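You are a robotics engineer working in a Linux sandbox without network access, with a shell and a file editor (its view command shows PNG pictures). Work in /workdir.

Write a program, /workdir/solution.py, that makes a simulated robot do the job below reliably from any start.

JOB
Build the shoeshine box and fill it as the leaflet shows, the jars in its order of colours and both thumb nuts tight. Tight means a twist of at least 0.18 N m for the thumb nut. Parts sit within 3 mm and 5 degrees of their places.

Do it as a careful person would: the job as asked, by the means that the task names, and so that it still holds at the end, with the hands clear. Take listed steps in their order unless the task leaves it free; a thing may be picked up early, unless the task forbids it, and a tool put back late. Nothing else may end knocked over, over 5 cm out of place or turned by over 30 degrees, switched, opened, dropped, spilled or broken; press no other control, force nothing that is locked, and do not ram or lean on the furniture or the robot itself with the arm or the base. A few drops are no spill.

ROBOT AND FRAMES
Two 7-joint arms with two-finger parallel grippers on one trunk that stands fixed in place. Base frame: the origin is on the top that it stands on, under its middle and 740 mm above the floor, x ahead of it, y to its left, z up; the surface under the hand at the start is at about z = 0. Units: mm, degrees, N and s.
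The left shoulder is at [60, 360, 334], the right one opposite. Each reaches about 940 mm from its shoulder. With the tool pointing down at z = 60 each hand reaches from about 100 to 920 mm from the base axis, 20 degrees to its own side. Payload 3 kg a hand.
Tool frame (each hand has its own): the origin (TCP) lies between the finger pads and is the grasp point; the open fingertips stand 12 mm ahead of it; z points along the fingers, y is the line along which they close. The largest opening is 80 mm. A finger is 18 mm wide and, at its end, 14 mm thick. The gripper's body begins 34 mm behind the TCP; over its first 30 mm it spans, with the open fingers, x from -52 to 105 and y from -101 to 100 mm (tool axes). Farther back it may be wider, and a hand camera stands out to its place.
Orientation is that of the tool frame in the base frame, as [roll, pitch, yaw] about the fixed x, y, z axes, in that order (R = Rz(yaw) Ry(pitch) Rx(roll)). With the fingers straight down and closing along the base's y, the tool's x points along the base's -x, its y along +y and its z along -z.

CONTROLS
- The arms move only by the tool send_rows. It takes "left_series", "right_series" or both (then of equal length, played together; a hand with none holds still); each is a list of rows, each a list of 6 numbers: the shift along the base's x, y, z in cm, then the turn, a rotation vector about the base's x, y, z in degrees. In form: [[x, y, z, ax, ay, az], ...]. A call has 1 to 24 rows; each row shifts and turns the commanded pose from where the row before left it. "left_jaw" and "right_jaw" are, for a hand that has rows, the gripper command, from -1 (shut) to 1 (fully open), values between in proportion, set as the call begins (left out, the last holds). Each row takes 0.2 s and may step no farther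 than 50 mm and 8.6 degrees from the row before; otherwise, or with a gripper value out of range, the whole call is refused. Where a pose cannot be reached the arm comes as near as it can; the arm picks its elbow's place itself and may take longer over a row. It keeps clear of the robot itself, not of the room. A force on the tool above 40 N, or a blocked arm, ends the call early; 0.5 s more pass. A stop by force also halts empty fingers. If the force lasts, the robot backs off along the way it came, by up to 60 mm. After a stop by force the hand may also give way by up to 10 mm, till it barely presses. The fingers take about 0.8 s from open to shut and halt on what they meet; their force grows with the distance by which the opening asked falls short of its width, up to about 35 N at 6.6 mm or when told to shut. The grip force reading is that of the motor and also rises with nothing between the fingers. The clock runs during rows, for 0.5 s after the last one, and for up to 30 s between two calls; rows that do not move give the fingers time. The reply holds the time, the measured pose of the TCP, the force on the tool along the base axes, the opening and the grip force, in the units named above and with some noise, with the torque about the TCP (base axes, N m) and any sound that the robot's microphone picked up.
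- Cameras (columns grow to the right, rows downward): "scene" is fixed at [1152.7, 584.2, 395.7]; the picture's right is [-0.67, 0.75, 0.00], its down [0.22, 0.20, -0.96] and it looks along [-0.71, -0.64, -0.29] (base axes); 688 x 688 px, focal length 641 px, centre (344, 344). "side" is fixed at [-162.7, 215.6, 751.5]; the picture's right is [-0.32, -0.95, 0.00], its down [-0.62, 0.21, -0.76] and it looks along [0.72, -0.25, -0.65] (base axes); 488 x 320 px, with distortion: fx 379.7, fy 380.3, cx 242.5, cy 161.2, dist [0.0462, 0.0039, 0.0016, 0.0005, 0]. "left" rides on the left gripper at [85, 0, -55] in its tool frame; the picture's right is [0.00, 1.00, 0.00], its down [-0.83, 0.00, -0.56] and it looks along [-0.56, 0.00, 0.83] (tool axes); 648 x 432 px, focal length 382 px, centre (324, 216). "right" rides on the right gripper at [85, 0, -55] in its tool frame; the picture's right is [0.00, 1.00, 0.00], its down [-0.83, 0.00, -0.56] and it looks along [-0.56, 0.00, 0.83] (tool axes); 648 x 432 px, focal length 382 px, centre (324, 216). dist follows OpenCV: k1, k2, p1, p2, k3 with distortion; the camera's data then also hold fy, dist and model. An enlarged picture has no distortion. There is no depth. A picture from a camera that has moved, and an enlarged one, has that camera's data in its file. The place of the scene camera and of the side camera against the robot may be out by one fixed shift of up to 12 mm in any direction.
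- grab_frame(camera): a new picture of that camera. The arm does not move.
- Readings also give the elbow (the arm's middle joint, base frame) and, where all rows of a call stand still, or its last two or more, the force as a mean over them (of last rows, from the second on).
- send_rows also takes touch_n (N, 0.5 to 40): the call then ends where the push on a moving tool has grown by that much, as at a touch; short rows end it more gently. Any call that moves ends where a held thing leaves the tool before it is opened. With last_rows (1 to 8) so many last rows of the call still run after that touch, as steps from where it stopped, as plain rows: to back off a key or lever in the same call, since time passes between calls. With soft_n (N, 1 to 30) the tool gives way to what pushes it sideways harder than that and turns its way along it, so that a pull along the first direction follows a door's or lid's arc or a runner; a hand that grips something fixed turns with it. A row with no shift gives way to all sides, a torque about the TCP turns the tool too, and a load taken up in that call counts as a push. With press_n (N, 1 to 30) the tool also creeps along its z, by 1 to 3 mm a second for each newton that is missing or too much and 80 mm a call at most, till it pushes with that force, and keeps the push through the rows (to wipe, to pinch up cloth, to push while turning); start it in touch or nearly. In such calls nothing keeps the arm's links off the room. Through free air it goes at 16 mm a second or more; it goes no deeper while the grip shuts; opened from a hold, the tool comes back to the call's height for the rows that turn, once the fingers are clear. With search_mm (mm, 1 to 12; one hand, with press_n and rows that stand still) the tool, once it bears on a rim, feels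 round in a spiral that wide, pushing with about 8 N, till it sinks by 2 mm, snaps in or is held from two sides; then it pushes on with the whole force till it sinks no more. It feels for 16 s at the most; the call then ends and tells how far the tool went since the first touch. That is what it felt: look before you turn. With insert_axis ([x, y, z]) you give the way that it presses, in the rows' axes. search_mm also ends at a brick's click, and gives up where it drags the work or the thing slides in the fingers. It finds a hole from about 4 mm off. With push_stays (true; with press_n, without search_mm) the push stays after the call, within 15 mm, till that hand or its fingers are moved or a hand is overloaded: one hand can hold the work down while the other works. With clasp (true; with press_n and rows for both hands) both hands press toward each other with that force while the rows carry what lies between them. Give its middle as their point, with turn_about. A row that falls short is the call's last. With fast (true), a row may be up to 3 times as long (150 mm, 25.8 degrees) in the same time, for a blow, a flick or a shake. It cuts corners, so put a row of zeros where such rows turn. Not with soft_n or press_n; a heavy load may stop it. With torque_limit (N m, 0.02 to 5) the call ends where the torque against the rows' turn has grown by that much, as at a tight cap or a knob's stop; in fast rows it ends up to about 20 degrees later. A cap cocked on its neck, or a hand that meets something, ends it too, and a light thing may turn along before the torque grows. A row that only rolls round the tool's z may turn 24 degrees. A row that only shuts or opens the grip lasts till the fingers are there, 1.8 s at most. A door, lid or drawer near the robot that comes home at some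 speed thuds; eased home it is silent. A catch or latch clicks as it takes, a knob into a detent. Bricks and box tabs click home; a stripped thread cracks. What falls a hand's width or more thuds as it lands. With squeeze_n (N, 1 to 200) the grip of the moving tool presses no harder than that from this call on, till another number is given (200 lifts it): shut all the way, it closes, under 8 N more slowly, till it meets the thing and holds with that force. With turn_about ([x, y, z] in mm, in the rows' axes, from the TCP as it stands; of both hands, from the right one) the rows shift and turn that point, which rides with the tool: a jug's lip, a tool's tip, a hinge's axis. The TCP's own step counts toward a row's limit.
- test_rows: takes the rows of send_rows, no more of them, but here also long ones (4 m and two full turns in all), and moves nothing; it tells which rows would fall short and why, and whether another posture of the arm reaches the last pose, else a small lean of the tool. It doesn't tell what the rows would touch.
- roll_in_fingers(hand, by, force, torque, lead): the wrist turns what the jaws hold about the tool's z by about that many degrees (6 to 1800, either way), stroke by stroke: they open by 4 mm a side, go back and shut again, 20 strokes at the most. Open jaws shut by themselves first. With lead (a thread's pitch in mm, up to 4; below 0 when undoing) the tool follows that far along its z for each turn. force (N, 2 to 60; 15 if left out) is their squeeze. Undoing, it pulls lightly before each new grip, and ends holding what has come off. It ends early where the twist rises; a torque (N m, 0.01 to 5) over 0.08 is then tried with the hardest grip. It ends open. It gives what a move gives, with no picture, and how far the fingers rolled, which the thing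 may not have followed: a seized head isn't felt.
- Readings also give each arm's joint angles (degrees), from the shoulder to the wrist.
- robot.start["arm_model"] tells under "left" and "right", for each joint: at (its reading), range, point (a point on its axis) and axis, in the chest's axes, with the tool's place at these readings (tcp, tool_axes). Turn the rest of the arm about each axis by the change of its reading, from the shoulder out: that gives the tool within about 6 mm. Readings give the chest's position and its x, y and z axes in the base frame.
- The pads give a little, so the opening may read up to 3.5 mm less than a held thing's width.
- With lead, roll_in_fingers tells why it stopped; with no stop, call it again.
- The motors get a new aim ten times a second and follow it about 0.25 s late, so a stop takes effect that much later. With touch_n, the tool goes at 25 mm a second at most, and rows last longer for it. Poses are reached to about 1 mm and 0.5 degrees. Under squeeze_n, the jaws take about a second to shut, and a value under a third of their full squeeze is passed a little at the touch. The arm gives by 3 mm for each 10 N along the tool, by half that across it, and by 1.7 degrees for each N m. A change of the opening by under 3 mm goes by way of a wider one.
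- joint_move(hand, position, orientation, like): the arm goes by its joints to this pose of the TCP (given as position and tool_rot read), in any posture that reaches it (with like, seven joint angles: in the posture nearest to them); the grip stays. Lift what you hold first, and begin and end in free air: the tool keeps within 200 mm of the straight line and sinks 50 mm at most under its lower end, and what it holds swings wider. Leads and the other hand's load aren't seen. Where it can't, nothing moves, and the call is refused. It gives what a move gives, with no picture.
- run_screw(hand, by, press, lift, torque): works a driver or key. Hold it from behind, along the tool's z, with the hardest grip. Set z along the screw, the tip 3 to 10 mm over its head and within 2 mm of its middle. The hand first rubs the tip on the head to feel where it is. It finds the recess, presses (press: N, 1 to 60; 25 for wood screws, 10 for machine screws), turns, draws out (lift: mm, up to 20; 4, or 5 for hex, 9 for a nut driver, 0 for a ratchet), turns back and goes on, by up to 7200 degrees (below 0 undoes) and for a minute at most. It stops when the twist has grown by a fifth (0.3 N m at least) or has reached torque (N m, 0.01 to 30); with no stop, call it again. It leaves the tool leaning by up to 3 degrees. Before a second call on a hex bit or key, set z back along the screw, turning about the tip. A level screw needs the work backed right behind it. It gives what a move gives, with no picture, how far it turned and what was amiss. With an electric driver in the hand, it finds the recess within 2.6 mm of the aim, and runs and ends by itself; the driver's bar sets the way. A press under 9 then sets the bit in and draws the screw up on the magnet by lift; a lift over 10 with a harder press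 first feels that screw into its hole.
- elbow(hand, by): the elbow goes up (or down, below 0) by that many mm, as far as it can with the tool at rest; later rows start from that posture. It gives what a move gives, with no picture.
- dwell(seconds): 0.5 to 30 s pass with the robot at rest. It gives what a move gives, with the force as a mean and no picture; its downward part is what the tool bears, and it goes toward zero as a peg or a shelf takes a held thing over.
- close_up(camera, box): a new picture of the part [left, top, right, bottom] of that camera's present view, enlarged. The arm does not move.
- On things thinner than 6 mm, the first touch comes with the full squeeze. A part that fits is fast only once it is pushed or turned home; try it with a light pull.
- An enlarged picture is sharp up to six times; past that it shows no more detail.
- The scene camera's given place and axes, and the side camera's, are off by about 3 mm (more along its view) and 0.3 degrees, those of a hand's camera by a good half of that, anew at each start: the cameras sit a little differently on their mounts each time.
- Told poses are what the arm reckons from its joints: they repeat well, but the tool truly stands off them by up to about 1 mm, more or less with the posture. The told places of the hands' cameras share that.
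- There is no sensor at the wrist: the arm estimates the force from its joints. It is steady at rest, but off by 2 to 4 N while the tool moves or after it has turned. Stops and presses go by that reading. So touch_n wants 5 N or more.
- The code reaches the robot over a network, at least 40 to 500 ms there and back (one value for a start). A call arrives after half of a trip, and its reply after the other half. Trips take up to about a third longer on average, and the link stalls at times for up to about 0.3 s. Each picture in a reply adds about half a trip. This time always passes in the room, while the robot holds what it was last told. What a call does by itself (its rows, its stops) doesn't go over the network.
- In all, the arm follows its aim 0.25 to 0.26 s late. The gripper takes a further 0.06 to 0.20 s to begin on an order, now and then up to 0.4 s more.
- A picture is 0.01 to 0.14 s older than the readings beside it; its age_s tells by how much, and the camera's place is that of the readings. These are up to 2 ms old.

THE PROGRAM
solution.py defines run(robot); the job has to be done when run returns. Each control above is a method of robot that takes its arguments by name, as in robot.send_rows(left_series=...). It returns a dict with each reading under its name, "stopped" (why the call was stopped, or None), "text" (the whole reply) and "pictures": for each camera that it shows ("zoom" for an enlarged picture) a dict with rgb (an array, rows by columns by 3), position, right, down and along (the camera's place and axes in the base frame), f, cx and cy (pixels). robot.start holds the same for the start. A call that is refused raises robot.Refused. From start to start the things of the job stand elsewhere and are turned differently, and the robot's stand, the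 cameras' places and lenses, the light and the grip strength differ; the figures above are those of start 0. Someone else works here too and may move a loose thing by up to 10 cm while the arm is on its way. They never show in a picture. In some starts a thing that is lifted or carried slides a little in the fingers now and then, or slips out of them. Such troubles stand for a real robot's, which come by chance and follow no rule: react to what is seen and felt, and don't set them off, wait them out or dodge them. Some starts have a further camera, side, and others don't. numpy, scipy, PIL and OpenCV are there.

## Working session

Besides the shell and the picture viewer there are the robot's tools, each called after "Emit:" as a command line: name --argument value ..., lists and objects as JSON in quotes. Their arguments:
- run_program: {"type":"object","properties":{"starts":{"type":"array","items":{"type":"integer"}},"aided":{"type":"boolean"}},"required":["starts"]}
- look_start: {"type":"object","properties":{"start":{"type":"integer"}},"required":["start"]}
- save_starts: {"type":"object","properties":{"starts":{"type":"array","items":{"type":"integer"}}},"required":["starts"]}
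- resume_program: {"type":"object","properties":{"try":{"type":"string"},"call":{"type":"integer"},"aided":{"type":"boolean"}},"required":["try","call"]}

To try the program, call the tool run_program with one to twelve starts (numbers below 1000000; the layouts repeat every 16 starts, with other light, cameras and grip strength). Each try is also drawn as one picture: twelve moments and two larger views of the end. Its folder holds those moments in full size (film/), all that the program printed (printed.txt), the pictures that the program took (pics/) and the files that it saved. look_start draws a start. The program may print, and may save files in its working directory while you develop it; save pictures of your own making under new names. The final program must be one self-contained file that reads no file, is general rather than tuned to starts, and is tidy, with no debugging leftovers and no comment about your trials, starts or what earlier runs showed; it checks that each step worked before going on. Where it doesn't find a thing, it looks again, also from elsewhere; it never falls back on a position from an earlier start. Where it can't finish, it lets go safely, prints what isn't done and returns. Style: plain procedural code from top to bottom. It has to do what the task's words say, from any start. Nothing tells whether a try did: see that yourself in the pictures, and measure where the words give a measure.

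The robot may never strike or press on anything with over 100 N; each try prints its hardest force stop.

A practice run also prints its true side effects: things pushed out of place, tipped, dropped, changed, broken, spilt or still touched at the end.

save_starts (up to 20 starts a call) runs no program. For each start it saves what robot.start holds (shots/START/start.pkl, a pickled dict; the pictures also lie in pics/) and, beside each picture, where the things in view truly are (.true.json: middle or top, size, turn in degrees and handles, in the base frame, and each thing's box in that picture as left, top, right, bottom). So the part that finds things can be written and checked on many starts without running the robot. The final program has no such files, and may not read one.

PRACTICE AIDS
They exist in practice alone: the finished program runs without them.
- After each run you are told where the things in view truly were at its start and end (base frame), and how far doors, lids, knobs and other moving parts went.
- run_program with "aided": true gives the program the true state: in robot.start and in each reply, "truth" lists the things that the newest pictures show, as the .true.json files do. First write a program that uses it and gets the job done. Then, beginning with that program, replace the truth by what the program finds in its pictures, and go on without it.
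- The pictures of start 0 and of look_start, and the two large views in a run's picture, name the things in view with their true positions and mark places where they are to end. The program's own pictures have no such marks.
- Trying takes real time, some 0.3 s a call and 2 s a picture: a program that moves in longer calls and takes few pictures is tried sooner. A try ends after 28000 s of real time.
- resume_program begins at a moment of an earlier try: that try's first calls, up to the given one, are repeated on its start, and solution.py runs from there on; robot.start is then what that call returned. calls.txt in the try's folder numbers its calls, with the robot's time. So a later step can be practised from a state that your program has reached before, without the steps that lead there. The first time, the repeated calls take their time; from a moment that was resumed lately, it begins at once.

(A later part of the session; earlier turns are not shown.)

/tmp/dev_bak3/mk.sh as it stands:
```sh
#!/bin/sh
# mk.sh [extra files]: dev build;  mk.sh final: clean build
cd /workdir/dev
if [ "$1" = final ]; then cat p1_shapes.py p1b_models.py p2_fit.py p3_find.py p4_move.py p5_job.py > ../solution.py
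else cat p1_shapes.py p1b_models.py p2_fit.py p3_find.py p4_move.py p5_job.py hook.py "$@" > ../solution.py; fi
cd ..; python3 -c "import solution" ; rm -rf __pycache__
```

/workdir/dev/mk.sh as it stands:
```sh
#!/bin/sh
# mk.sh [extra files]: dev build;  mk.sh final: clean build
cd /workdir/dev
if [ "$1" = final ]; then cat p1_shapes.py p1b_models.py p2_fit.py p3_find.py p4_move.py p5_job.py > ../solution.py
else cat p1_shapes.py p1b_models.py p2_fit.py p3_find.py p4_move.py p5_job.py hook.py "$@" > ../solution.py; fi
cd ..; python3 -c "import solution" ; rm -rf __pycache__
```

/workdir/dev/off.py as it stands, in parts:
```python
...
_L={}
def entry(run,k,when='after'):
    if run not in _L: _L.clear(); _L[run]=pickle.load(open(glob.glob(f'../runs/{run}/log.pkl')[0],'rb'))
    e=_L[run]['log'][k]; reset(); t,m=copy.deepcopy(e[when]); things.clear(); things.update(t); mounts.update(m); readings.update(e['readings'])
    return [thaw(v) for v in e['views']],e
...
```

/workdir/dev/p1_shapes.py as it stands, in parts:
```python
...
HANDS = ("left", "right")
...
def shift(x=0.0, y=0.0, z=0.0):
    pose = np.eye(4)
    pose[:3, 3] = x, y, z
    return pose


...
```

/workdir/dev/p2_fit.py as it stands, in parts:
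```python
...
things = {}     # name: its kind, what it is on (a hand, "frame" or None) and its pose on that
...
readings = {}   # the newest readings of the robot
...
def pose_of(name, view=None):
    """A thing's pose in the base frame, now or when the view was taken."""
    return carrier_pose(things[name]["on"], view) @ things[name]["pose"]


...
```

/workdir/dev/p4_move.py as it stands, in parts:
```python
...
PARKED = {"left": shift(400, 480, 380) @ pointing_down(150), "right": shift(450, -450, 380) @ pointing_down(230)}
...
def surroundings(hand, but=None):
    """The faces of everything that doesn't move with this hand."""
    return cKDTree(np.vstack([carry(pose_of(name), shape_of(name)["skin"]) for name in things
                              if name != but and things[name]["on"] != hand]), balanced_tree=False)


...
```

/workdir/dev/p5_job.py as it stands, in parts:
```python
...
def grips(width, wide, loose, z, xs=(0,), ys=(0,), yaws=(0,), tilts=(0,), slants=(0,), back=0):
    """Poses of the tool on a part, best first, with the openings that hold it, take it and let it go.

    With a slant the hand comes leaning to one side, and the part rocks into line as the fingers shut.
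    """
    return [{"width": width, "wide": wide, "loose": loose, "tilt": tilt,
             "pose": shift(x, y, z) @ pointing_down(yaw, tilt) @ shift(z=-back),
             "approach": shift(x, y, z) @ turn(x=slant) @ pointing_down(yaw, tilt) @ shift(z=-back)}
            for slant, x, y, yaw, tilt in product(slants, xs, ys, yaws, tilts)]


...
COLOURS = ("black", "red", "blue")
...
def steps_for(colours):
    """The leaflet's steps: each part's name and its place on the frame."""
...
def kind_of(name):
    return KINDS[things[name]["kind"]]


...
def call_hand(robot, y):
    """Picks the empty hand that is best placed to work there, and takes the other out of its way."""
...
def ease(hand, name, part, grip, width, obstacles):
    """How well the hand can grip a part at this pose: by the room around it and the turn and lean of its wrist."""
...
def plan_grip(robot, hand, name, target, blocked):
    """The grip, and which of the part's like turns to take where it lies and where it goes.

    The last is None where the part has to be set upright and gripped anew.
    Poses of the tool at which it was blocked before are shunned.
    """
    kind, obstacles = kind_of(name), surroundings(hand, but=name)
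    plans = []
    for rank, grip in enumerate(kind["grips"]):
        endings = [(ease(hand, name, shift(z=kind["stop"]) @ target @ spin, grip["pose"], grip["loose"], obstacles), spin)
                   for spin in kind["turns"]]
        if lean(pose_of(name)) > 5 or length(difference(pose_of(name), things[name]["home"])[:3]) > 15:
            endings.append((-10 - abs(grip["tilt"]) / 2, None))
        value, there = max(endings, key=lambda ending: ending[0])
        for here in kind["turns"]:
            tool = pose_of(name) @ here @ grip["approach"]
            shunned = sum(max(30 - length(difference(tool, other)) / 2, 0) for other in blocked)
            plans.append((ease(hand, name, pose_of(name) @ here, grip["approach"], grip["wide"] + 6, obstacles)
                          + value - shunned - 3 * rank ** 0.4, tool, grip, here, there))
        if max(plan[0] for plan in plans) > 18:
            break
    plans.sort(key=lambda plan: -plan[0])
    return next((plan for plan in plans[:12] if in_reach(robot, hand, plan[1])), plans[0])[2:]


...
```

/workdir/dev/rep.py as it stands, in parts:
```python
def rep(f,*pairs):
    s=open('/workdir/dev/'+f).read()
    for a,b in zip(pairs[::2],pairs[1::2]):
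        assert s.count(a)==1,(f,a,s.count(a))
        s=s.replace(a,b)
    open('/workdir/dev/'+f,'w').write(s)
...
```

```bash
cd /workdir/dev; cat p3_find.py p4_move.py hook.py x_drop.py
```

```text
# ---------------------------------------------------------------- searching pictures

def lattice(xs, ys, zs):
    return np.stack(np.meshgrid(xs, ys, zs), axis=-1).reshape(-1, 3).astype(float)


# A paint is its share of red less that of blue, its share of green (percent) and its log brightness,
# then how far each of them may differ.
PAINTS = {
    "wood": ((24, 32.4, 0.0), (5, 1.5, 0.6)), "dark wood": ((27, 30.9, -0.55), (13, 2, 0.65)),
    "pale wood": ((20, 33.9, 0.25), (3.5, 1.5, 0.4)), "brass": ((40, 37.7, 0.0), (8, 3, 0.7)),
    "iron": ((0, 33.2, 0.3), (4, 2, 0.6)), "bristle": ((3, 33, -2.0), (18, 9, 1.2)),
    "paper": ((2, 33.5, 0.3), (5, 2, 0.6)), "black": ((1, 33.3, -0.85), (5, 2.5, 0.5)),
    "red": ((32, 23.3, -0.3), (12, 5, 0.6)), "blue": ((-29, 28.2, -0.4), (12, 4, 0.6)),
}
# Points in each kind of thing that show its paint.
PAINTED = {
    "frame": lattice((-129, 129), (-80, 80), (8, 60)),
    "jar holder": lattice((-98, -34, 34, 98), (-19, 19), (12,)),
    "brush holder": lattice((-100, -74, 74, 100), (-17, 17), (12,)),
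    "top bar": lattice((-125, -60, 60, 125), (-12, 12), (8,)),
    "side panel": lattice((-110, -30, 30, 110), (0,), (35, 46)),
    "end panel": lattice((-22, 0, 22), (0,), (90, 114)),
    "jar": lattice((-12, 0, 12), (-12, 12), (42,)),
    "dauber": lattice((-6, 0, 6), (-6, 0, 6), (97,)),
    "brush": lattice((-50, -17, 17, 50), (-9, 9), (30,)),
    "nut": lattice((-6, 6), (-6, 6), (10,)),
    "footrest": lattice((-49.4, -20, 26.4, 53.4), (-10, 10), (30,)),
    "leaflet": carry(turn(x=LEAFLET_SLOPE), lattice((-195, -95, 40, 192), (30, 70), (0,))),
}


def paint_match(view, colours, paint):
    """How well colours agree with a paint (0 to 1), judged against the white of the camera's own fingers."""
    hand = view["camera"]
    side = view["openings"][hand] / 2 + 12
    fingers = project(view, carry(view["tools"][hand], lattice((8.7,), (-side, side), (-2, 2, 6))))[0]
    balanced = (colours + 1) / np.median(colours_at(view, fingers[None])[0] + 1, axis=0)
    shares = balanced @ [[100, 0], [0, 100], [-100, 0]] / balanced.sum(axis=-1, keepdims=True)
    brightness = np.log((colours.mean(axis=-1, keepdims=True) + 1) / np.median(view["image"].mean(axis=2)))
    middle, spread = PAINTS[paint]
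    return np.exp(-0.5 * length((np.concatenate([shares, brightness], axis=-1) - middle) / spread) ** 4)


def edge_maps(view, name, slack):
    """For each of eight directions, how plainly an edge that no other thing accounts for runs near each pixel."""
    image = view["image"]
    gx, gy = (cv2.Sobel(image, cv2.CV_32F, 1 - k, k) / 8 for k in (0, 1))
    xx, yy, xy = (gx * gx).sum(axis=2), (gy * gy).sum(axis=2), (gx * gy).sum(axis=2)
    contrast = np.sqrt(xx + yy) / (1.5 * faintest(view, image))
    for other in things.keys() - {name}:
        for column, row in visible_edges(view, other)["pixels"].round():
            cv2.circle(contrast, (int(column), int(row)), 3, 0, -1)
    normal = 0.5 * np.arctan2(2 * xy, xx - yy)
    disc = cv2.getStructuringElement(cv2.MORPH_ELLIPSE, (2 * slack + 1,) * 2)
    maps = [contrast ** 2 / (1 + contrast ** 2) * np.sin(normal - k * np.pi / 8) ** 10 for k in range(8)]
    return np.array([cv2.GaussianBlur(cv2.dilate(m, disc), (0, 0), slack) for m in maps])


def look_up(view, maps, pixels, *layers):
    column, row = np.moveaxis(pixels.round().clip(0, np.array(maps.shape[:-3:-1]) - 1).astype(int), -1, 0)
    return maps[(*layers, row, column)] * in_picture(view, pixels)


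def agreement(view, maps, name, pose, offsets, samples):
    """For each offset from the pose, how well the view's paint and edges go with the thing standing there."""
    shape, eye = shape_of(name), eye_pose(view)[:3, 3]
    spots = project(view, carry(pose, PAINTED[things[name]["kind"]]) + offsets[:, None])[0]
    paint = 0.3 + look_up(view, maps[0], spots).mean(axis=1)
    if not samples:
        return paint
    points, tangents, spans = wire(shape, pose, eye)
    run = np.cumsum(spans * length(np.cross(tangents, points - eye)))
    index = np.searchsorted(run, np.linspace(0, run[-1], samples, endpoint=False))
    index = index[~hidden(points[index], eye, shape, pose, -0.12)]
    pixels, ahead = (project(view, points[index] + step * tangents[index] + offsets[:, None])[0] for step in (0, 1))
    ways = np.round(np.angle((ahead - pixels) @ [1, 1j]) * 8 / np.pi).astype(int) % 8
    return paint * (0.1 + look_up(view, maps[1], pixels, ways).sum(axis=1) / (len(index) + 1))


def scan(views, name, poses, offsets, slack, count):
    """The best few of all these poses with all these offsets."""
    maps = [(paint_match(view, view["image"], things[name]["paint"]), edge_maps(view, name, slack)) for view in views]
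    finds = []
    for pose in poses:
        places = offsets
        for used, samples, kept in ((1, 0, 2500), (1, 40, 200), (len(views), 200, 40)):
            score = np.prod([agreement(views[k], maps[k], name, pose, places, samples) for k in range(used)], axis=0)
            best = np.argsort(-score)[:kept]
            score, places = score[best], places[best]
        finds += [(value, shift(*place) @ pose) for value, place in zip(score, places)]
    tried, chosen = [], []
    for _, pose in sorted(finds, key=lambda find: -find[0])[:400]:
        corners = carry(pose, shape_of(name)["corners"])
        if len(chosen) < count and all(length(corners - other).mean() > 7 for other in tried):
            tried.append(corners)
            chosen += [] if taken(name, pose) else [pose]
    return chosen


def distance_to(name, points):
    """How far points are outside a thing at least; below zero inside it."""
    local = carry(inverse(pose_of(name)), points)
    return np.min([(local @ planes[:, :3].T + planes[:, 3]).max(axis=1) for planes in shape_of(name)["solids"]], axis=0)


def taken(name, pose):
    """Whether the thing would stick in another."""
    points = carry(pose, shape_of(name)["skin"][::9])
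    inside = np.zeros(len(points), bool)
    for other, thing in things.items():
        if name not in (other, thing["on"]) and thing["on"] not in HANDS:
            hollow = other == "frame" or (thing["on"] == "frame" and thing["kind"] != things[name]["kind"])
            inside |= distance_to(other, points) < (-6 if hollow else 2)
    return inside.mean() > 0.2


def likeness(views, name):
    """How well all the views that show a thing bear out its edges and its paint, from 0 to 1."""
    scores, extents = np.array([support(view, name) for view in views]).T
    for k, view in enumerate(views):
        spots = carry(pose_of(name, view), PAINTED[things[name]["kind"]])
        pixels = project(view, spots)[0]
        shown = in_picture(view, pixels) & ~covered(view, spots, name, False)
        if view["camera"] in HANDS and shown.any():
            scores[k] *= 0.5 + 0.5 * paint_match(view, colours_at(view, pixels[None, shown]), things[name]["paint"]).mean()
    mean = scores @ extents / (extents.sum() + 1)
    return 0.25 * mean + 0.75 * ((scores * extents + 40 * mean) / (extents + 40)).min()


def settle_on_best(views, name, poses, spread, reach):
    """Fits a thing from each of the poses, the likeliest first, keeps the best result and returns its likeness."""
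    best, kept = 0.0, things[name]["pose"]
    for pose in poses:
        things[name]["pose"] = inverse(carrier_pose(things[name]["on"], views[0])) @ pose
        fit(views, {name: spread}, reach)
        score = likeness(views, name)
        if score > best + 0.04 and not taken(name, pose_of(name, views[0])):
            best, kept = score, things[name]["pose"]
    things[name]["pose"] = kept
    return best


# ---------------------------------------------------------------- moving

WRIST_MIDDLE = {"left": 100.0, "right": 260.0}
BOARD = 9.0         # the height of the boards on which the parts are laid out
LOWEST_WAY = 68.0   # clears the racks and stands, and the jars wherever they may have been put


def pointing_down(yaw, tilt=0.0):
    """The tool pointing down with its camera toward yaw; tilt swings the camera's view toward straight down."""
    return turn(z=yaw) @ turn(x=180) @ turn(y=tilt)


PARKED = {"left": shift(400, 480, 380) @ pointing_down(150), "right": shift(450, -450, 380) @ pointing_down(230)}


def note(reply):
    readings.update({key: value for key, value in reply.items() if key != "pictures"})
    return reply


def as_row(step):
    return (np.asarray(step) * [0.1, 0.1, 0.1, 1, 1, 1]).tolist()


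def send(robot, hand, steps, **options):
    """Sends steps (mm and degrees) to one arm and tells why they were stopped, if they were."""
    rows = [as_row(step) for step in steps]
    for first in range(0, len(rows), 24):
        stopped = note(robot.send_rows(**{hand + "_series": rows[first:first + 24]}, **options))["stopped"]
        if stopped:
            return stopped
    return None


def between(hand, start, end, shares):
    """Poses on the straight way between two, with the wrist turning through the middle of its range."""
    middle = pointing_down(WRIST_MIDDLE[hand])
    first, last = difference(middle, start), difference(middle, end)
    steps = [first + share * (last - first) for share in shares]
    return [shift(*step[:3]) @ turn(*step[3:]) @ middle for step in steps]


def move(robot, hand, goals, stride=40.0, **options):
    """Takes the tool through the poses, by at most stride mm a row."""
    path = [tool_pose(hand)]
    for goal in goals:
        halfway = difference(path[-1], between(hand, path[-1], goal, [0.5])[0])
        count = int(max(2 * length(halfway[:3]) / stride, 2 * length(halfway[3:]) / 8)) + 1
        sizes = np.array([0.4] + [1] * count + [0.4] if count > 1 else [1])
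        path += between(hand, path[-1], goal, np.cumsum(sizes) / sizes.sum())
    return send(robot, hand, [difference(a, b) for a, b in zip(path, path[1:])], **options)


def trim(robot, hand, goal, points, tolerance):
    """Corrects the tool till these points (tool frame) are within the tolerance of where the goal puts them."""
    for _ in range(4):
        if length((carry(tool_pose(hand), points) - carry(goal, points)) * [1, 1, 0.3]).max() < tolerance:
            return
        send(robot, hand, [0.6 * difference(tool_pose(hand), goal).clip(-4, 4)])


def jaw(hand, width):
    return {hand + "_jaw": float(np.clip(width / 40 - 1, -1, 1))}


def set_jaws(robot, hand, width):
    send(robot, hand, [np.zeros(6)] * 2, **jaw(hand, width))


def surroundings(hand, but=None):
    """The faces of everything that doesn't move with this hand."""
    return cKDTree(np.vstack([carry(pose_of(name), shape_of(name)["skin"]) for name in things
                              if name != but and things[name]["on"] != hand]), balanced_tree=False)


def gap(obstacles, points, enough):
    return min(obstacles.query(points, distance_upper_bound=enough)[0].min(), enough)


def at_height(pose, height):
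    return shift(z=height - pose[2, 3]) @ pose


def cross_over(robot, hand, goal, width=None):
    """Goes up and across to above the goal, as low as the things on the way allow; there the jaws go to the width."""
    start, obstacles = tool_pose(hand), surroundings(hand)
    load = [carry(thing["pose"], shape_of(name)["skin"]) for name, thing in things.items() if thing["on"] == hand]
    load = np.vstack(load + [hand_model(width)["skin"]] if width else load)[::3]
    way = between(hand, start, goal, np.linspace(0, 1, int(length(difference(start, goal)) / 15) + 2))
    swept = np.vstack([carry(at_height(pose, 0), load) for pose in way])
    height = max(start[2, 3], goal[2, 3], LOWEST_WAY - swept[:, 2].min())
    while height < 400 and gap(obstacles, swept + [0, 0, height], 18) < 18:
        height += 15
    if not width:
        return move(robot, hand, [at_height(start, height), at_height(goal, height)])
    if height > start[2, 3]:
        move(robot, hand, [at_height(start, height)])
    return move(robot, hand, [at_height(goal, height)], **jaw(hand, width))


def travel(robot, hand, goal, width=None):
    stopped = cross_over(robot, hand, goal, width)
    return stopped or (move(robot, hand, [goal]) if tool_pose(hand)[2, 3] > goal[2, 3] + 5 else None)


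def lift(robot, hand, height, stride):
    return move(robot, hand, [shift(z=height) @ tool_pose(hand)], stride)


def in_reach(robot, hand, goal):
    way = between(hand, tool_pose(hand), goal, (0, 0.5, 1))
    rows = [as_row(difference(a, b)) for a, b in zip(way, way[1:])]
    return "row 2" not in robot.test_rows(**{hand + "_series": rows})["text"]


def is_parked(hand):
    return length(difference(tool_pose(hand), PARKED[hand])) < 30


def park(robot, hand):
    if not is_parked(hand):
        travel(robot, hand, PARKED[hand])


def other_hand(hand):
    return HANDS[hand == "left"]


# ---------------------------------------------------------------- looking

def snap(robot, camera):
    return make_view(note(robot.grab_frame(camera=camera))["pictures"][camera], camera)


def zoom(robot, camera, points):
    """An enlarged picture that just takes in the points."""
    whole = make_view(robot.start["pictures"][camera], camera)
    full = np.array(whole["image"].shape[1::-1])
    pixels = project(whole, points)[0].clip(0, full)
    size = full * np.clip(((np.ptp(pixels, axis=0) + 16) / full).max(), 1 / 6, 1)
    corner = ((pixels.min(0) + pixels.max(0) - size) / 2).clip(0, full - size)
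    box = [int(round(value)) for value in (*corner, *(corner + size))]
    return make_view(note(robot.close_up(camera=camera, box=box))["pictures"]["zoom"], camera)


def look_over(robot, hand, x, y, distance):
    """Two pictures of a place on the table, from above and a little to either side."""
    views = []
    for side in (1, -1):
        camera = shift(x, y) @ turn(x=7 * side, y=8 * side) @ shift(z=distance)
        for yaw in (180, WRIST_MIDDLE[hand], 2 * WRIST_MIDDLE[hand] - 180):
            tool = camera @ pointing_down(yaw, CAMERA_SLANT) @ shift(*-CAMERA_PLACE)
            if in_reach(robot, hand, tool):
                travel(robot, hand, tool, 80)
                break
        views.append(snap(robot, hand))
    return views


def calibrate_mount(robot, hand):
    """Finds how the camera sits on the hand from where it shows the open fingers."""
    name = hand + " hand"
    pads = [lattice((-9, 9), (side * 37, side * 62), (-10, 14)) for side in (-1, 1)]
    views = [zoom(robot, hand, carry(tool_pose(hand), pad)) for pad in pads]
    results = []
    for guess in lattice((-2, 2), (-3, 0, 3), (0,)):
        things[name]["pose"] = shift(*guess)
        fit(views, {name: (3, 3, 3, 0.08, 0.08, 0.08)}, 5)
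        results.append((min(support(view, name, 0.2)[0] for view in views), things[name]["pose"]))
    score, pose = max(results, key=lambda result: result[0])
    things[name]["pose"] = np.eye(4)
    if score > 0.5:
        mounts[hand] = inverse(pose @ CAMERA_SEAT) @ CAMERA_SEAT
    return score > 0.5




# ================= development hooks =================
import re,pickle,copy,time,traceback
np.set_printoptions(suppress=True,linewidth=220,precision=2)
LOG=[];CNT=[0]
class Spy:
    def __init__(s,r): s.r=r; s.start=r.start; s.Refused=r.Refused
    def __getattr__(s,k):
        f=getattr(s.r,k)
        def g(**a):
            r=f(**a); CNT[0]+=1
            if 'left the tool' in r['text']: EVENTS.append(f'#{CNT[0]} LOST')
            if k not in('grab_frame','close_up','test_rows'):
                h=a.get('hand') or ('left' if 'left_series' in a else 'right')
                o={x:(round(y,2) if isinstance(y,float) else y) for x,y in a.items() if 'series' not in x and x!='hand'}
                print(f"    #{CNT[0]} {r['time_s']:.0f}s {k[:4]} {h[0]}{len(a.get(h+'_series',[]))}",o or '',np.array(r[h+'_position']),np.array(r[h+'_tool_rot']),'F',np.array(r[h+'_ft_force']),'w',r[h+'_gripper_width'],'E%.0f'%r[h+'_elbow'][1],*[re.sub(r': the force on the tool changed by as much.*',' touch',l) for l in r['text'].split('\n') if not l.startswith(('left_','right_','chest','time','taken')) and 'joints allow' not in l])
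            return r
        return g
_mv=make_view
def make_view(p,c):
    v=_mv(p,c); v['call']=CNT[0]; v['jpg']=cv2.imencode('.png',np.asarray(p['rgb']))[1]; return v
def _light(v): return {k:x for k,x in v.items() if k not in('image','maps')}
_fit=fit; QUIET=[0]
def fit(views,spreads,reach):
    before=copy.deepcopy((things,mounts)); r=_fit(views,spreads,reach)
    if not QUIET[0]:
        LOG.append(dict(views=[_light(v) for v in views],before=before,after=copy.deepcopy((things,mounts)),spreads=spreads,reach=reach,readings=dict(readings)))
        print(f"   fit{len(LOG)-1}",'; '.join(f"{n} d{difference(np.eye(4),inverse(before[0][n]['pose'])@things[n]['pose']).round(1)} s{r[n][:3].max():.2f} {[round(support(v,n)[0],2) for v in views]}" for n in spreads if n in things and max(spreads[n])>.02))
    return r
def quiet(name):
    f=globals()[name]
    def g(*a,**k):
        QUIET[0]+=1
        try: return f(*a,**k)
        finally: QUIET[0]-=1
    globals()[name]=g
for _n in('calibrate_mount','calibrate_scene'): quiet(_n)
_sob=settle_on_best
def settle_on_best(views,name,poses,spread,reach):
    before=copy.deepcopy((things,mounts)); QUIET[0]+=1
    try: r=_sob(views,name,poses,spread,reach)
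    finally: QUIET[0]-=1
    LOG.append(dict(views=[_light(v) for v in views],before=before,after=copy.deepcopy((things,mounts)),name=name,poses=poses,spread=spread,reach=reach,readings=dict(readings)))
    if things[name]['on'] in HANDS and length(difference(before[0][name]['pose'],things[name]['pose']))>5: EVENTS.append(f'#{CNT[0]} slid {name}')
    print(f"   best{len(LOG)-1} {name} on {things[name]['on']} L={r:.2f} d{difference(np.eye(4),inverse(before[0][name]['pose'])@things[name]['pose']).round(1)} at {pose_of(name)[:3,3].round(0)} lean {lean(pose_of(name)):.0f}")
    return r
EVENTS=[]
def watch(fn,bad):
    f=globals()[fn]
    def g(*a,**k):
        r=f(*a,**k); t=f"{fn}({','.join(x for x in a if isinstance(x,str))})={round(r,2) if isinstance(r,float) else r}"
        if fn=='inspect': t+=str(difference(np.eye(4),inverse(a[3])@things[a[2]]['pose']).round(1))
        print('  >',t)
        if bad(r): EVENTS.append(f'#{CNT[0]} '+t)
        return r
    globals()[fn]=g
for _n in('take','put','tighten'): watch(_n,lambda r:not r)
watch('inspect',lambda r:not r[0]); watch('set_down',lambda r:True)
watch('locate',lambda r:True); watch('measure',lambda r:not r or r<.4)
_lo=feel_round
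def feel_round(robot,hand,sway):
    EVENTS.append(f'#{CNT[0]} sway '+list(STATES)[-1].split()[-2:][0][:3])
    return _lo(robot,hand,sway)
_st=stroke; TW=[]
def stroke(robot,hand,angle):
    r=_st(robot,hand,angle); print('  > twist',angle,round(r or 0,2)); return r
_pg=plan_grip
def plan_grip(robot,hand,name,*a):
    t=time.process_time(); r=_pg(robot,hand,name,*a); k=[g is r[0] for g in kind_of(name)['grips']].index(True)
    print(f'  > plan {hand} grip {k} {"via home" if r[2] is None else ""} in {time.process_time()-t:.1f}s')
    if k and things[name]['kind'] not in('jar','top bar','footrest'): EVENTS.append(f'{name} grip{k}')
    return r
_install=install;STATES={}
def install(robot,name,*a,**k):
    print('==',name,'after call',CNT[0]); STATES[name]=(CNT[0],copy.deepcopy((things,mounts)))
    if name==globals().get('STOP_AT'): raise KeyboardInterrupt
    return _install(robot,name,*a,**k)
_run=run
import contextlib
def run(robot):
    with open('trace.txt','w') as f, contextlib.redirect_stdout(f):
        try: globals().get('experiment',_run)(Spy(robot))
        except KeyboardInterrupt: pass
        except Exception: print(traceback.format_exc()); EVENTS.append('CRASH')
    pickle.dump(dict(log=LOG,states=STATES),open('log.pkl','wb'))
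    print('last:',list(STATES)[-1:],re.sub(r' +',' ','; '.join(EVENTS).replace('=False','').replace('=True','').replace('left,','').replace('right,',''))[:400])
# deliberate drops, to practise the recovery
RNG=None; ARMED=[None]; RES=[]
DROP=globals().get('DROP',('holder','jar','brush','dauber','panel','bar','nut','footrest'))
def tighten(robot,name,place): return True
_put=put
def put(robot,hand,name,place):
    if name not in DONE and any(d in name for d in DROP) and RNG.random()<globals().get('PDROP',1): ARMED[0]=name
    DONE.add(name); return _put(robot,hand,name,place)
DONE=set(); _send=send
def send(robot,hand,steps,**o):
    if not ARMED[0]: return _send(robot,hand,steps,**o)
    name=ARMED[0]; ARMED[0]=None; k=RNG.integers(0,len(steps)-1)
    _send(robot,hand,steps[:k]); _send(robot,hand,steps[k:k+2],**jaw(hand,opening(hand)+5)); robot.dwell(seconds=1); _send(robot,hand,[np.zeros(6)]*2,**jaw(hand,0))
    print('DROP',name,'at',tool_pose(hand)[:3,3]); RES.append([name,CNT[0]]); return 'left'
_look=look_over
def look_over(robot,*a):
    r=_look(robot,*a)
    if RES and 'truth' in readings:
        n=list(STATES)[-1]; key=n.replace('first ','').replace('second ','')
        T=[t for t in readings['truth'] if t['name'].replace(' shoe cream','').replace('buffing ','').replace('thumb ','')==key]
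        print('  TRUE',[(t['centre'],t['yaw'],t['tilt']) for t in T])
        for v in r: v['truth']=T
    return r
_inst=install
def install(robot,name,place):
    global RNG
    if RNG is None: RNG=np.random.default_rng(int(abs(robot.start['left_position'][0]*1000+robot.start['right_position'][1]*10)))
    ok=_inst(robot,name,place)
    if RES and RES[-1][0]==name: RES[-1].append(ok); print('RESULT',RES[-1])
    EVENTS[:]=[f'{r[0].replace("first ","1").replace("second ","2")}@{r[1]}{"+" if r[-1] is True else " FAIL"}' for r in RES]
    if not ok and ('holder' in name or 'bar' in name): raise KeyboardInterrupt
    return True
```

```bash
cd /workdir/dev; cat off.py t_plan.py tr.py show.py rep.py; ls ../runs | tail -20; ls ../shots | head -30
```

```text
# offline helpers
import json,pickle,sys,time,glob,os
from PIL import Image
os.chdir('/workdir/dev'); sys.path.insert(0,'/workdir/dev')
exec(''.join(open(f).read() for f in ['p1_shapes.py','p1b_models.py','p2_fit.py','p3_find.py','p4_move.py','p5_job.py','dbg.py'] if os.path.exists(f)))
from meas import save
np.set_printoptions(suppress=True,linewidth=200,precision=2)
def reset():
    for st in (things,mounts,readings): st.clear()
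    mounts.update({c:np.eye(4) for c in (*HANDS,'scene')})
    things.update({h+' hand':{'kind':'hand','pose':np.eye(4),'on':h} for h in HANDS})
def old_survey(s):
    reset(); S=pickle.load(open(f'../runs/008_start{s}/survey.pkl','rb')); mounts.update(S['mounts']); V={}
    for k,v in S['views'].items():
        im=v['image'].astype(np.float32); sm=cv2.blur(im,(1,7))
        V[k]=dict(camera=v['camera'],image=im,grain=np.median(length(sm[:,2:]-sm[:,:-2]))/2,f=v['f'],centre=v['centre'],told=v['told']['eye'],tools={h:v['told'][h] for h in HANDS},openings={h:80 for h in HANDS})
    return V
KIND={'shine box frame':'frame','buffing brush':'brush','thumb nut':'nut'}
def truth_of(s):
    out={}
    for f in glob.glob(f'../shots/{s}/pics/*.true.json'):
        for t in json.load(open(f))['things']:
            n=KIND.get(t['name'],t['name']).replace(' shoe cream','')
            out[(n,tuple(t['centre']))]=shift(*t['centre'][:2],t['foot_top_z'][0])@turn(z=t['yaw'])
    return [(k[0],p) for k,p in out.items()]
import copy
def thaw(v):
    v=dict(v); v['image']=cv2.GaussianBlur(cv2.imdecode(v['jpg'],1).astype(np.float32),(0,0),0.7); return v
_L={}
def entry(run,k,when='after'):
    if run not in _L: _L.clear(); _L[run]=pickle.load(open(glob.glob(f'../runs/{run}/log.pkl')[0],'rb'))
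    e=_L[run]['log'][k]; reset(); t,m=copy.deepcopy(e[when]); things.clear(); things.update(t); mounts.update(m); readings.update(e['readings'])
    return [thaw(v) for v in e['views']],e
def survey_of(s):
    reset(); S=pickle.load(open(f'../runs/010_start{s}/survey.pkl','rb')); mounts.update(S['mounts'])
    for h in HANDS: readings[h+'_gripper_width']=80
    return {k:[thaw(v) for v in vs] for k,vs in S['views'].items()}
def ortho(v,P,u0,u1,w0,w1,s=6,g=5):
    u,w=np.meshgrid(np.arange(u0,u1,1/s),np.arange(w1,w0,-1/s))
    q=project(v,carry(P,np.stack([u,0*u,w],-1)))[0].astype(np.float32)
    im=cv2.remap(v['image'],q[...,0],q[...,1],cv2.INTER_CUBIC); im=(255*np.clip(im/np.percentile(im,99),0,1)**.7).astype(np.uint8); ov=im.copy()
    for k in range(-300,300,g):
        cv2.line(ov,(0,int((w1-k)*s)),(9999,int((w1-k)*s)),(0,255,255)); cv2.line(ov,(int((k-u0)*s),0),(int((k-u0)*s),9999),(0,255,255))
    im=cv2.addWeighted(im,.8,ov,.2,0)
    for k in range(-300,300,2*g): cv2.putText(im,str(k),(0,int((w1-k)*s)),0,.35,(255,255,0)); cv2.putText(im,str(k),(int((k-u0)*s),10),0,.35,(255,255,0))
    return im
def facing(v,p):
    d=eye_pose(v)[:3,3]-p; return shift(*p)@turn(z=np.degrees(np.arctan2(d[1],d[0]))+90)
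def remeasure(run,k,keep=None):
    global snap,zoom
    V,e=entry(run,k); log=_L[run]['log']; j=k-1
    while len(log[j]['views'])!=1: j-=1
    n=e['name']; entry(run,j,'before'); h=V[0]['camera']
    if keep: things.update(keep[0]); mounts.update(keep[1])
    snap=lambda r,c:V[0]; zoom=lambda r,c,p:V[1]
    s=measure(None,h,n,slid_poses(h,n),held_spread(n)) if things[n]['on']==h else measure(None,h,n,e['poses'],SEATED)
    return V,n,s
exec(open('off.py').read())
for s in (17,18,21,24):
    run=f'013_start{s}'; entry(run,20); St=_L[run]['states']
    t,m=copy.deepcopy(St['jar holder'][1]); things.clear(); things.update(t)
    for h in HANDS: readings[h+'_position']=PARKED[h][:3,3]; readings[h+'_tool_rot']=Rotation.from_matrix(PARKED[h][:3,:3]).as_euler('xyz',degrees=True)
    out=[]
    for name,place in steps_for(COLOURS):
        hand=free_hand(pose_of(name)[1,3]); T=pose_of('frame')@place; t0=time.time()
        g,h,th=plan_grip(hand,name,T,[]); ob=surroundings(hand,name); k=[x is g for x in kind_of(name)['grips']].index(True)
        out.append(f"{name[:12]} {hand[0]}{k} {ease(hand,name,pose_of(name)@h@g['approach'],g['wide']+6,ob):.0f}/{ease(hand,name,T@th@g['pose'],g['loose'],ob):.0f} {time.time()-t0:.1f}s")
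        things[name].update(on='frame',pose=place@th)
    print(s,' | '.join(out))
import sys,re
# tr.py RUN first last [regex]
run,a,b=sys.argv[1],int(sys.argv[2]),int(sys.argv[3]); pat=sys.argv[4] if len(sys.argv)>4 else '.'
n=0
for l in open(f'/workdir/runs/{run.replace("_","_start") if "start" not in run else run}/trace.txt'):
    m=re.match(r'\s+#(\d+)',l)
    if m: n=int(m[1])
    if a<=n<=b and re.search(pat,l) and not (pat=='.' and re.match(r'\s+fit\d+ [^f]|\s+fit\d+ first|\s+fit\d+ foot',l)):
        l=re.sub(r'\s+',' ',l).replace('[ ','[').replace(' ]',']').replace('send ','').replace("'",'').replace('left_','').replace('right_','').replace('. ',' ').replace('.]',']')
        if m: l=re.sub(r'F \[(.*?)\]',lambda k:'' if max(abs(float(x)) for x in k[1].split())<6 else k[0],l)
        print(l[:210])
exec(open('/workdir/dev/off.py').read())
ims=[]
for a in sys.argv[1:]:
    if '_' in a: run=a; continue
    k,*w=a.split(':'); V,e=entry(run,int(k))
    for v in ([V[int(w[0])]] if w else V):
        im=overlay(v); ims.append(im[:432,:648] if v['camera']!='scene' else im[128:560,20:668])
save(ims,2 if len(ims)<=6 else 3)
def rep(f,*pairs):
    s=open('/workdir/dev/'+f).read()
    for a,b in zip(pairs[::2],pairs[1::2]):
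        assert s.count(a)==1,(f,a,s.count(a))
        s=s.replace(a,b)
    open('/workdir/dev/'+f,'w').write(s)
def redef(f,name,new):
    import re
    s=open('/workdir/dev/'+f).read()
    m=re.search(r'^def '+name+r'\(.*?(?=^\S|\Z)',s,re.S|re.M); assert m,name
    s=s[:m.start()]+(new.strip('\n')+'\n\n\n' if new else '')+s[m.end():]
    open('/workdir/dev/'+f,'w').write(s)
016_start41
016_start42
017_start43
017_start44
017_start45
017_start46
017_start47
017_start48
018_start45
019_start45
020_start45
021_start43
022_start43
023_start43
024_start49
024_start50
024_start51
024_start52
024_start53
024_start54
0
1
10
11
12
13
14
15
2
3
4
5
6
7
8
9
```

View /workdir/start0/pics/000_scene.png

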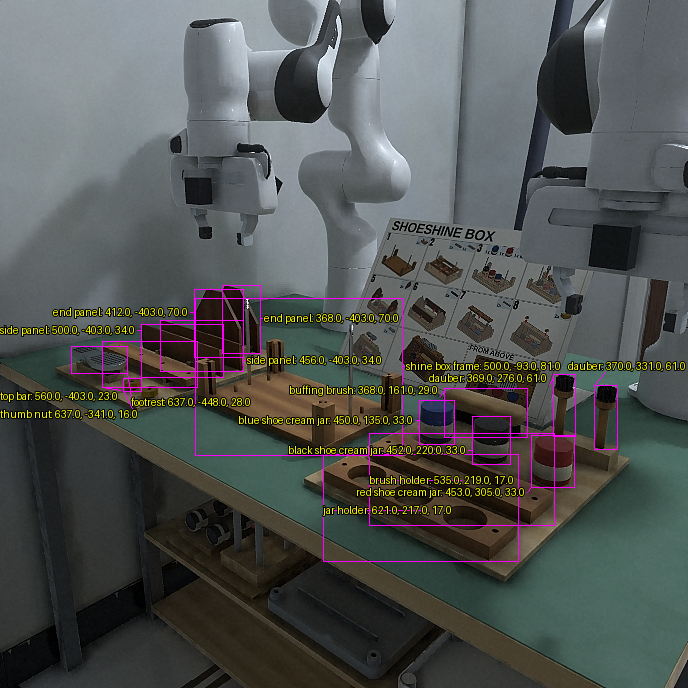

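```bash
cd /workdir/dev; export OMP_NUM_THREADS=1 OPENBLAS_NUM_THREADS=1
cat > t_plan.py <<'EOF'
exec(open('off.py').read())
in_reach=lambda *a:True
for s in (49,50,51,52,53,54):
    run=f'024_start{s}'; entry(run,20); St=_L[run]['states']
    t,m=copy.deepcopy(St['jar holder'][1]); things.clear(); things.update(t)
    for h in HANDS: readings[h+'_position']=PARKED[h][:3,3]; readings[h+'_tool_rot']=Rotation.from_matrix(PARKED[h][:3,:3]).as_euler('xyz',degrees=True)
    out=[]
    for name,place in steps_for(COLOURS):
        things[name]['home']=pose_of(name)
        hand=call_hand(None,pose_of(name)[1,3]); T=pose_of('frame')@place; t0=time.time()
        g,h,th=plan_grip(None,hand,name,T,[]); dt=time.time()-t0; ob=surroundings(hand,name); k=[x is g for x in kind_of(name)['grips']].index(True)
        out.append(f"{name[:12]} {hand[0]}{k} {ease(hand,name,pose_of(name)@h,g['approach'],g['wide']+6,ob):.0f}/{ease(hand,name,shift(z=kind_of(name)['stop'])@T@th,g['pose'],g['loose'],ob):.0f} {dt:.1f}s")
        things[name].update(on='frame',pose=place@th)
    print(s,' | '.join(out))
EOF
python3 t_plan.py
```

```text
49 jar holder l0 14/14 0.1s | brush holder l21 9/12 2.7s | black jar l0 14/4 6.9s | red jar l0 12/14 0.5s | blue jar l1 14/8 0.9s | brush l0 11/14 0.1s | first dauber l0 14/9 0.4s | second daube l0 14/13 0.3s | first end pa r0 14/10 0.1s | second end p r0 14/10 0.0s | first side p r0 14/9 0.1s | second side  r0 14/11 0.1s | top bar r1 14/14 0.1s | first nut r0 13/14 0.2s | second nut r0 14/14 0.2s | footrest r1 14/14 0.0s
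50 jar holder l0 14/14 0.1s | brush holder l21 9/12 2.8s | black jar l0 14/4 6.6s | red jar l0 12/14 0.5s | blue jar l1 13/8 7.3s | brush l0 11/14 0.1s | first dauber l0 14/9 0.4s | second daube l0 14/13 0.3s | first end pa r0 14/10 0.0s | second end p r0 14/10 0.0s | first side p r0 14/9 0.1s | second side  r0 14/11 0.0s | top bar r1 14/14 0.1s | first nut r0 14/14 0.2s | second nut r0 14/14 0.2s | footrest r1 14/14 0.0s
51 jar holder l0 14/13 0.1s | brush holder l21 9/12 3.0s | black jar l0 14/4 6.6s | red jar l0 12/13 0.5s | blue jar l1 13/8 7.2s | brush l0 11/13 0.1s | first dauber l0 14/9 0.4s | second daube l0 14/12 0.3s | first end pa r0 14/10 0.0s | second end p r0 14/10 0.0s | first side p r0 14/9 0.1s | second side  r0 14/12 0.1s | top bar r1 14/14 0.1s | first nut r0 14/14 0.2s | second nut r0 13/14 0.2s | footrest r1 14/14 0.0s
52 jar holder l0 14/14 0.1s | brush holder l21 9/13 2.8s | black jar l0 14/4 6.6s | red jar l0 12/14 0.5s | blue jar l1 13/8 7.5s | brush l0 11/14 0.1s | first dauber l0 14/9 0.4s | second daube l0 14/13 0.3s | first end pa r0 14/10 0.0s | second end p r0 14/10 0.0s | first side p r0 14/9 0.1s | second side  r0 14/11 0.1s | top bar r1 14/14 0.1s | first nut r0 14/14 0.2s | second nut r0 13/14 0.2s | footrest r1 14/14 0.0s
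53 jar holder l0 14/14 0.1s | brush holder l21 9/13 2.8s | black jar l0 14/4 6.4s | red jar l0 12/14 0.5s | blue jar l1 14/8 0.9s | brush l0 11/14 0.1s | first dauber l0 14/9 0.4s | second daube l0 14/13 0.3s | first end pa r0 14/10 0.0s | second end p r0 14/10 0.0s | first side p r0 14/9 0.1s | second side  r0 14/11 0.1s | top bar r1 14/14 0.1s | first nut r0 13/14 0.2s | second nut r0 14/14 0.2s | footrest r1 14/14 0.0s
54 jar holder l0 14/14 0.1s | brush holder l21 9/12 2.7s | black jar l0 14/4 6.5s | red jar l0 12/14 0.5s | blue jar l1 14/8 0.9s | brush l0 11/14 0.1s | first dauber l0 14/9 0.4s | second daube l0 14/13 0.3s | first end pa r0 14/10 0.0s | second end p r0 14/10 0.0s | first side p r0 14/9 0.1s | second side  r0 14/11 0.1s | top bar r1 14/14 0.1s | first nut r0 13/14 0.2s | second nut r0 14/14 0.2s | footrest r1 14/14 0.0s
```

```bash
cd /workdir/dev; export OMP_NUM_THREADS=1 OPENBLAS_NUM_THREADS=1
grep -n -A32 "^def ease" /tmp/dev_bak3/p5_job.py; grep -n -A2 '"brush holder":' /tmp/dev_bak3/p5_job.py; grep -h "plan" ../runs/024_start49/trace.txt | head -5
cat > /tmp/t.py <<'EOF'
exec(open('/workdir/dev/off.py').read())
run='024_start49'; entry(run,20); St=_L[run]['states']
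t,m=copy.deepcopy(St['brush holder'][1]); things.clear(); things.update(t)
for h in HANDS: readings[h+'_position']=PARKED[h][:3,3]; readings[h+'_tool_rot']=Rotation.from_matrix(PARKED[h][:3,:3]).as_euler('xyz',degrees=True)
name='brush holder';hand='left';ob=surroundings(hand,name);T=pose_of('frame')@shift(0,36,14)
for k,g in enumerate(kind_of(name)['grips'][:24]):
    print(k,[round(ease(hand,name,pose_of(name)@h,g['approach'],g['wide']+6,ob)) for h in kind_of(name)['turns']],[round(ease(hand,name,T@h,g['pose'],g['loose'],ob)) for h in kind_of(name)['turns']])
EOF
python3 /tmp/t.py
```

```text
176:def ease(hand, name, tool, width, obstacles):
177-    """How well the hand can work on a part at this pose: by the room around it and the turn of its wrist."""
178-    points = hand_model(width)["skin"]
179-    fingers, body = carry(tool, points[points[:, 2] > -33]), carry(tool, points[points[:, 2] <= -33])
180-    room = gap(obstacles, body, 14)
181-    pinch = min(distance_to(other, fingers).min() for other in things if other != name and things[other]["on"] != hand)
182-    twist = abs(difference(pointing_down(WRIST_MIDDLE[hand]), tool)[5])
183-    return room + 5 * min(room - 6, 0) + 5 * min(pinch + 1, 0) - twist / 30 - max(twist - 110, 0)
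184-
185-
186-def plan_grip(hand, name, target, blocked):
187-    """The grip, and which of the part's like turns to take where it lies and where it goes.
188-
189-    Poses of the tool at which it was blocked before are shunned.
190-    """
191-    kind, obstacles = kind_of(name), surroundings(hand, but=name)
192-    plans = []
193-    for rank, grip in enumerate(kind["grips"]):
194-        tools = [pose_of(name) @ spin @ grip["approach"] for spin in kind["turns"]]
195-        here = [ease(hand, name, tool, grip["wide"] + 6, obstacles)
196-                - sum(max(30 - length(difference(tool, other)) / 2, 0) for other in blocked) for tool in tools]
197-        there = [ease(hand, name, shift(z=kind["stop"]) @ target @ spin @ grip["pose"], grip["loose"], obstacles)
198-                 for spin in kind["turns"]]
199-        plans.append((max(here) + max(there) - 3 * rank ** 0.4, grip,
200-                      kind["turns"][np.argmax(here)], kind["turns"][np.argmax(there)]))
201-    return max(plans, key=lambda plan: plan[0])[1:]
202-
203-
204-def levelled(pose):
205-    return shift(*pose[:3, 3]) @ turn(z=heading(pose))
206-
207-
208-def holds(hand, name):
27:    "brush holder": handling(9, 2, 10, 0, 104, grips(56, 67, 59, 18, [33]) + grips(7, 22, 14, 18, [20], [24.5, -24.5])),
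28-    "jar": handling(9, 24, 16, 0, 0, grips(45, 60, 52, 33, tilts=[0, 20])),
29-    "dauber": handling(9, 24, 16, 0, 0, grips(24.6, 42, 36, 84)),
  > plan left grip 0 in 0.2s
  > plan left grip 0 in 0.2s
  > plan left grip 0 in 0.2s
  > plan left grip 0 in 1.2s
  > plan left grip 0 in 1.2s
0 [-3, -70] [14, -51]
1 [-3, -70] [10, -96]
2 [-3, -70] [-35, -55]
3 [-22, -70] [12, -100]
4 [-46, -88] [14, -58]
5 [-46, -90] [-26, -97]
6 [-3, -89] [-32, -52]
7 [-28, -112] [4, -48]
8 [-27, -111] [-36, -89]
9 [-3, -70] [10, -97]
10 [-36, -90] [14, -95]
11 [-16, -67] [-28, -97]
12 [-3, -70] [-35, -55]
13 [-28, -101] [-34, -48]
14 [-11, -75] [-35, -89]
15 [-3, -70] [14, -58]
16 [-26, -90] [14, -97]
17 [-30, -92] [14, -59]
18 [-2, -70] [7, -51]
19 [-19, -91] [-32, -48]
20 [-25, -96] [5, -49]
21 [9, -100] [12, -100]
22 [-4, -106] [14, -58]
23 [-1, -108] [-26, -97]
```

```bash
cd /workdir/dev; export OMP_NUM_THREADS=1 OPENBLAS_NUM_THREADS=1
python3 - <<'EOF'
from rep import *
rep('p5_job.py','"loose": loose, "tilt": tilt,','"loose": loose, "tilt": tilt, "slant": slant,',
'+ value - shunned - 3 * rank ** 0.4, tool','+ value - shunned - 3 * rank ** 0.4 - abs(grip["slant"]), tool',
'if max(plan[0] for plan in plans) > 18:','if rank and max(plan[0] for plan in plans) > 9:')
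EOF
python3 t_plan.py | head -3; ./mk.sh x_drop.py
```

```text
49 jar holder l0 14/14 0.2s | brush holder l0 -3/14 0.2s | black jar l0 14/4 1.0s | red jar l0 12/14 1.0s | blue jar l1 14/8 0.9s | brush l0 11/14 0.1s | first dauber l0 14/9 0.4s | second daube l0 14/13 0.3s | first end pa r0 14/10 0.1s | second end p r0 14/10 0.1s | first side p r1 14/14 0.1s | second side  r0 14/11 0.1s | top bar r1 14/14 0.1s | first nut r0 13/14 0.2s | second nut r0 14/14 0.2s | footrest r1 14/14 0.0s
50 jar holder l0 14/14 0.1s | brush holder l0 -3/14 0.1s | black jar l0 14/4 1.0s | red jar l0 12/14 1.0s | blue jar l1 13/8 1.1s | brush l0 11/14 0.1s | first dauber l0 14/9 0.4s | second daube l0 14/13 0.3s | first end pa r0 14/10 0.1s | second end p r0 14/10 0.1s | first side p r1 14/14 0.1s | second side  r0 14/11 0.1s | top bar r1 14/14 0.1s | first nut r0 14/14 0.2s | second nut r0 14/14 0.2s | footrest r1 14/14 0.0s
51 jar holder l0 14/13 0.1s | brush holder l0 -3/13 0.1s | black jar l0 14/4 1.0s | red jar l0 12/13 1.0s | blue jar l1 13/8 1.1s | brush l0 11/13 0.1s | first dauber l0 14/9 0.5s | second daube l0 14/12 0.3s | first end pa r0 14/10 0.1s | second end p r0 14/10 0.1s | first side p r1 14/14 0.1s | second side  r0 14/12 0.1s | top bar r1 14/14 0.1s | first nut r0 14/14 0.2s | second nut r0 13/14 0.2s | footrest r1 14/14 0.0s
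```

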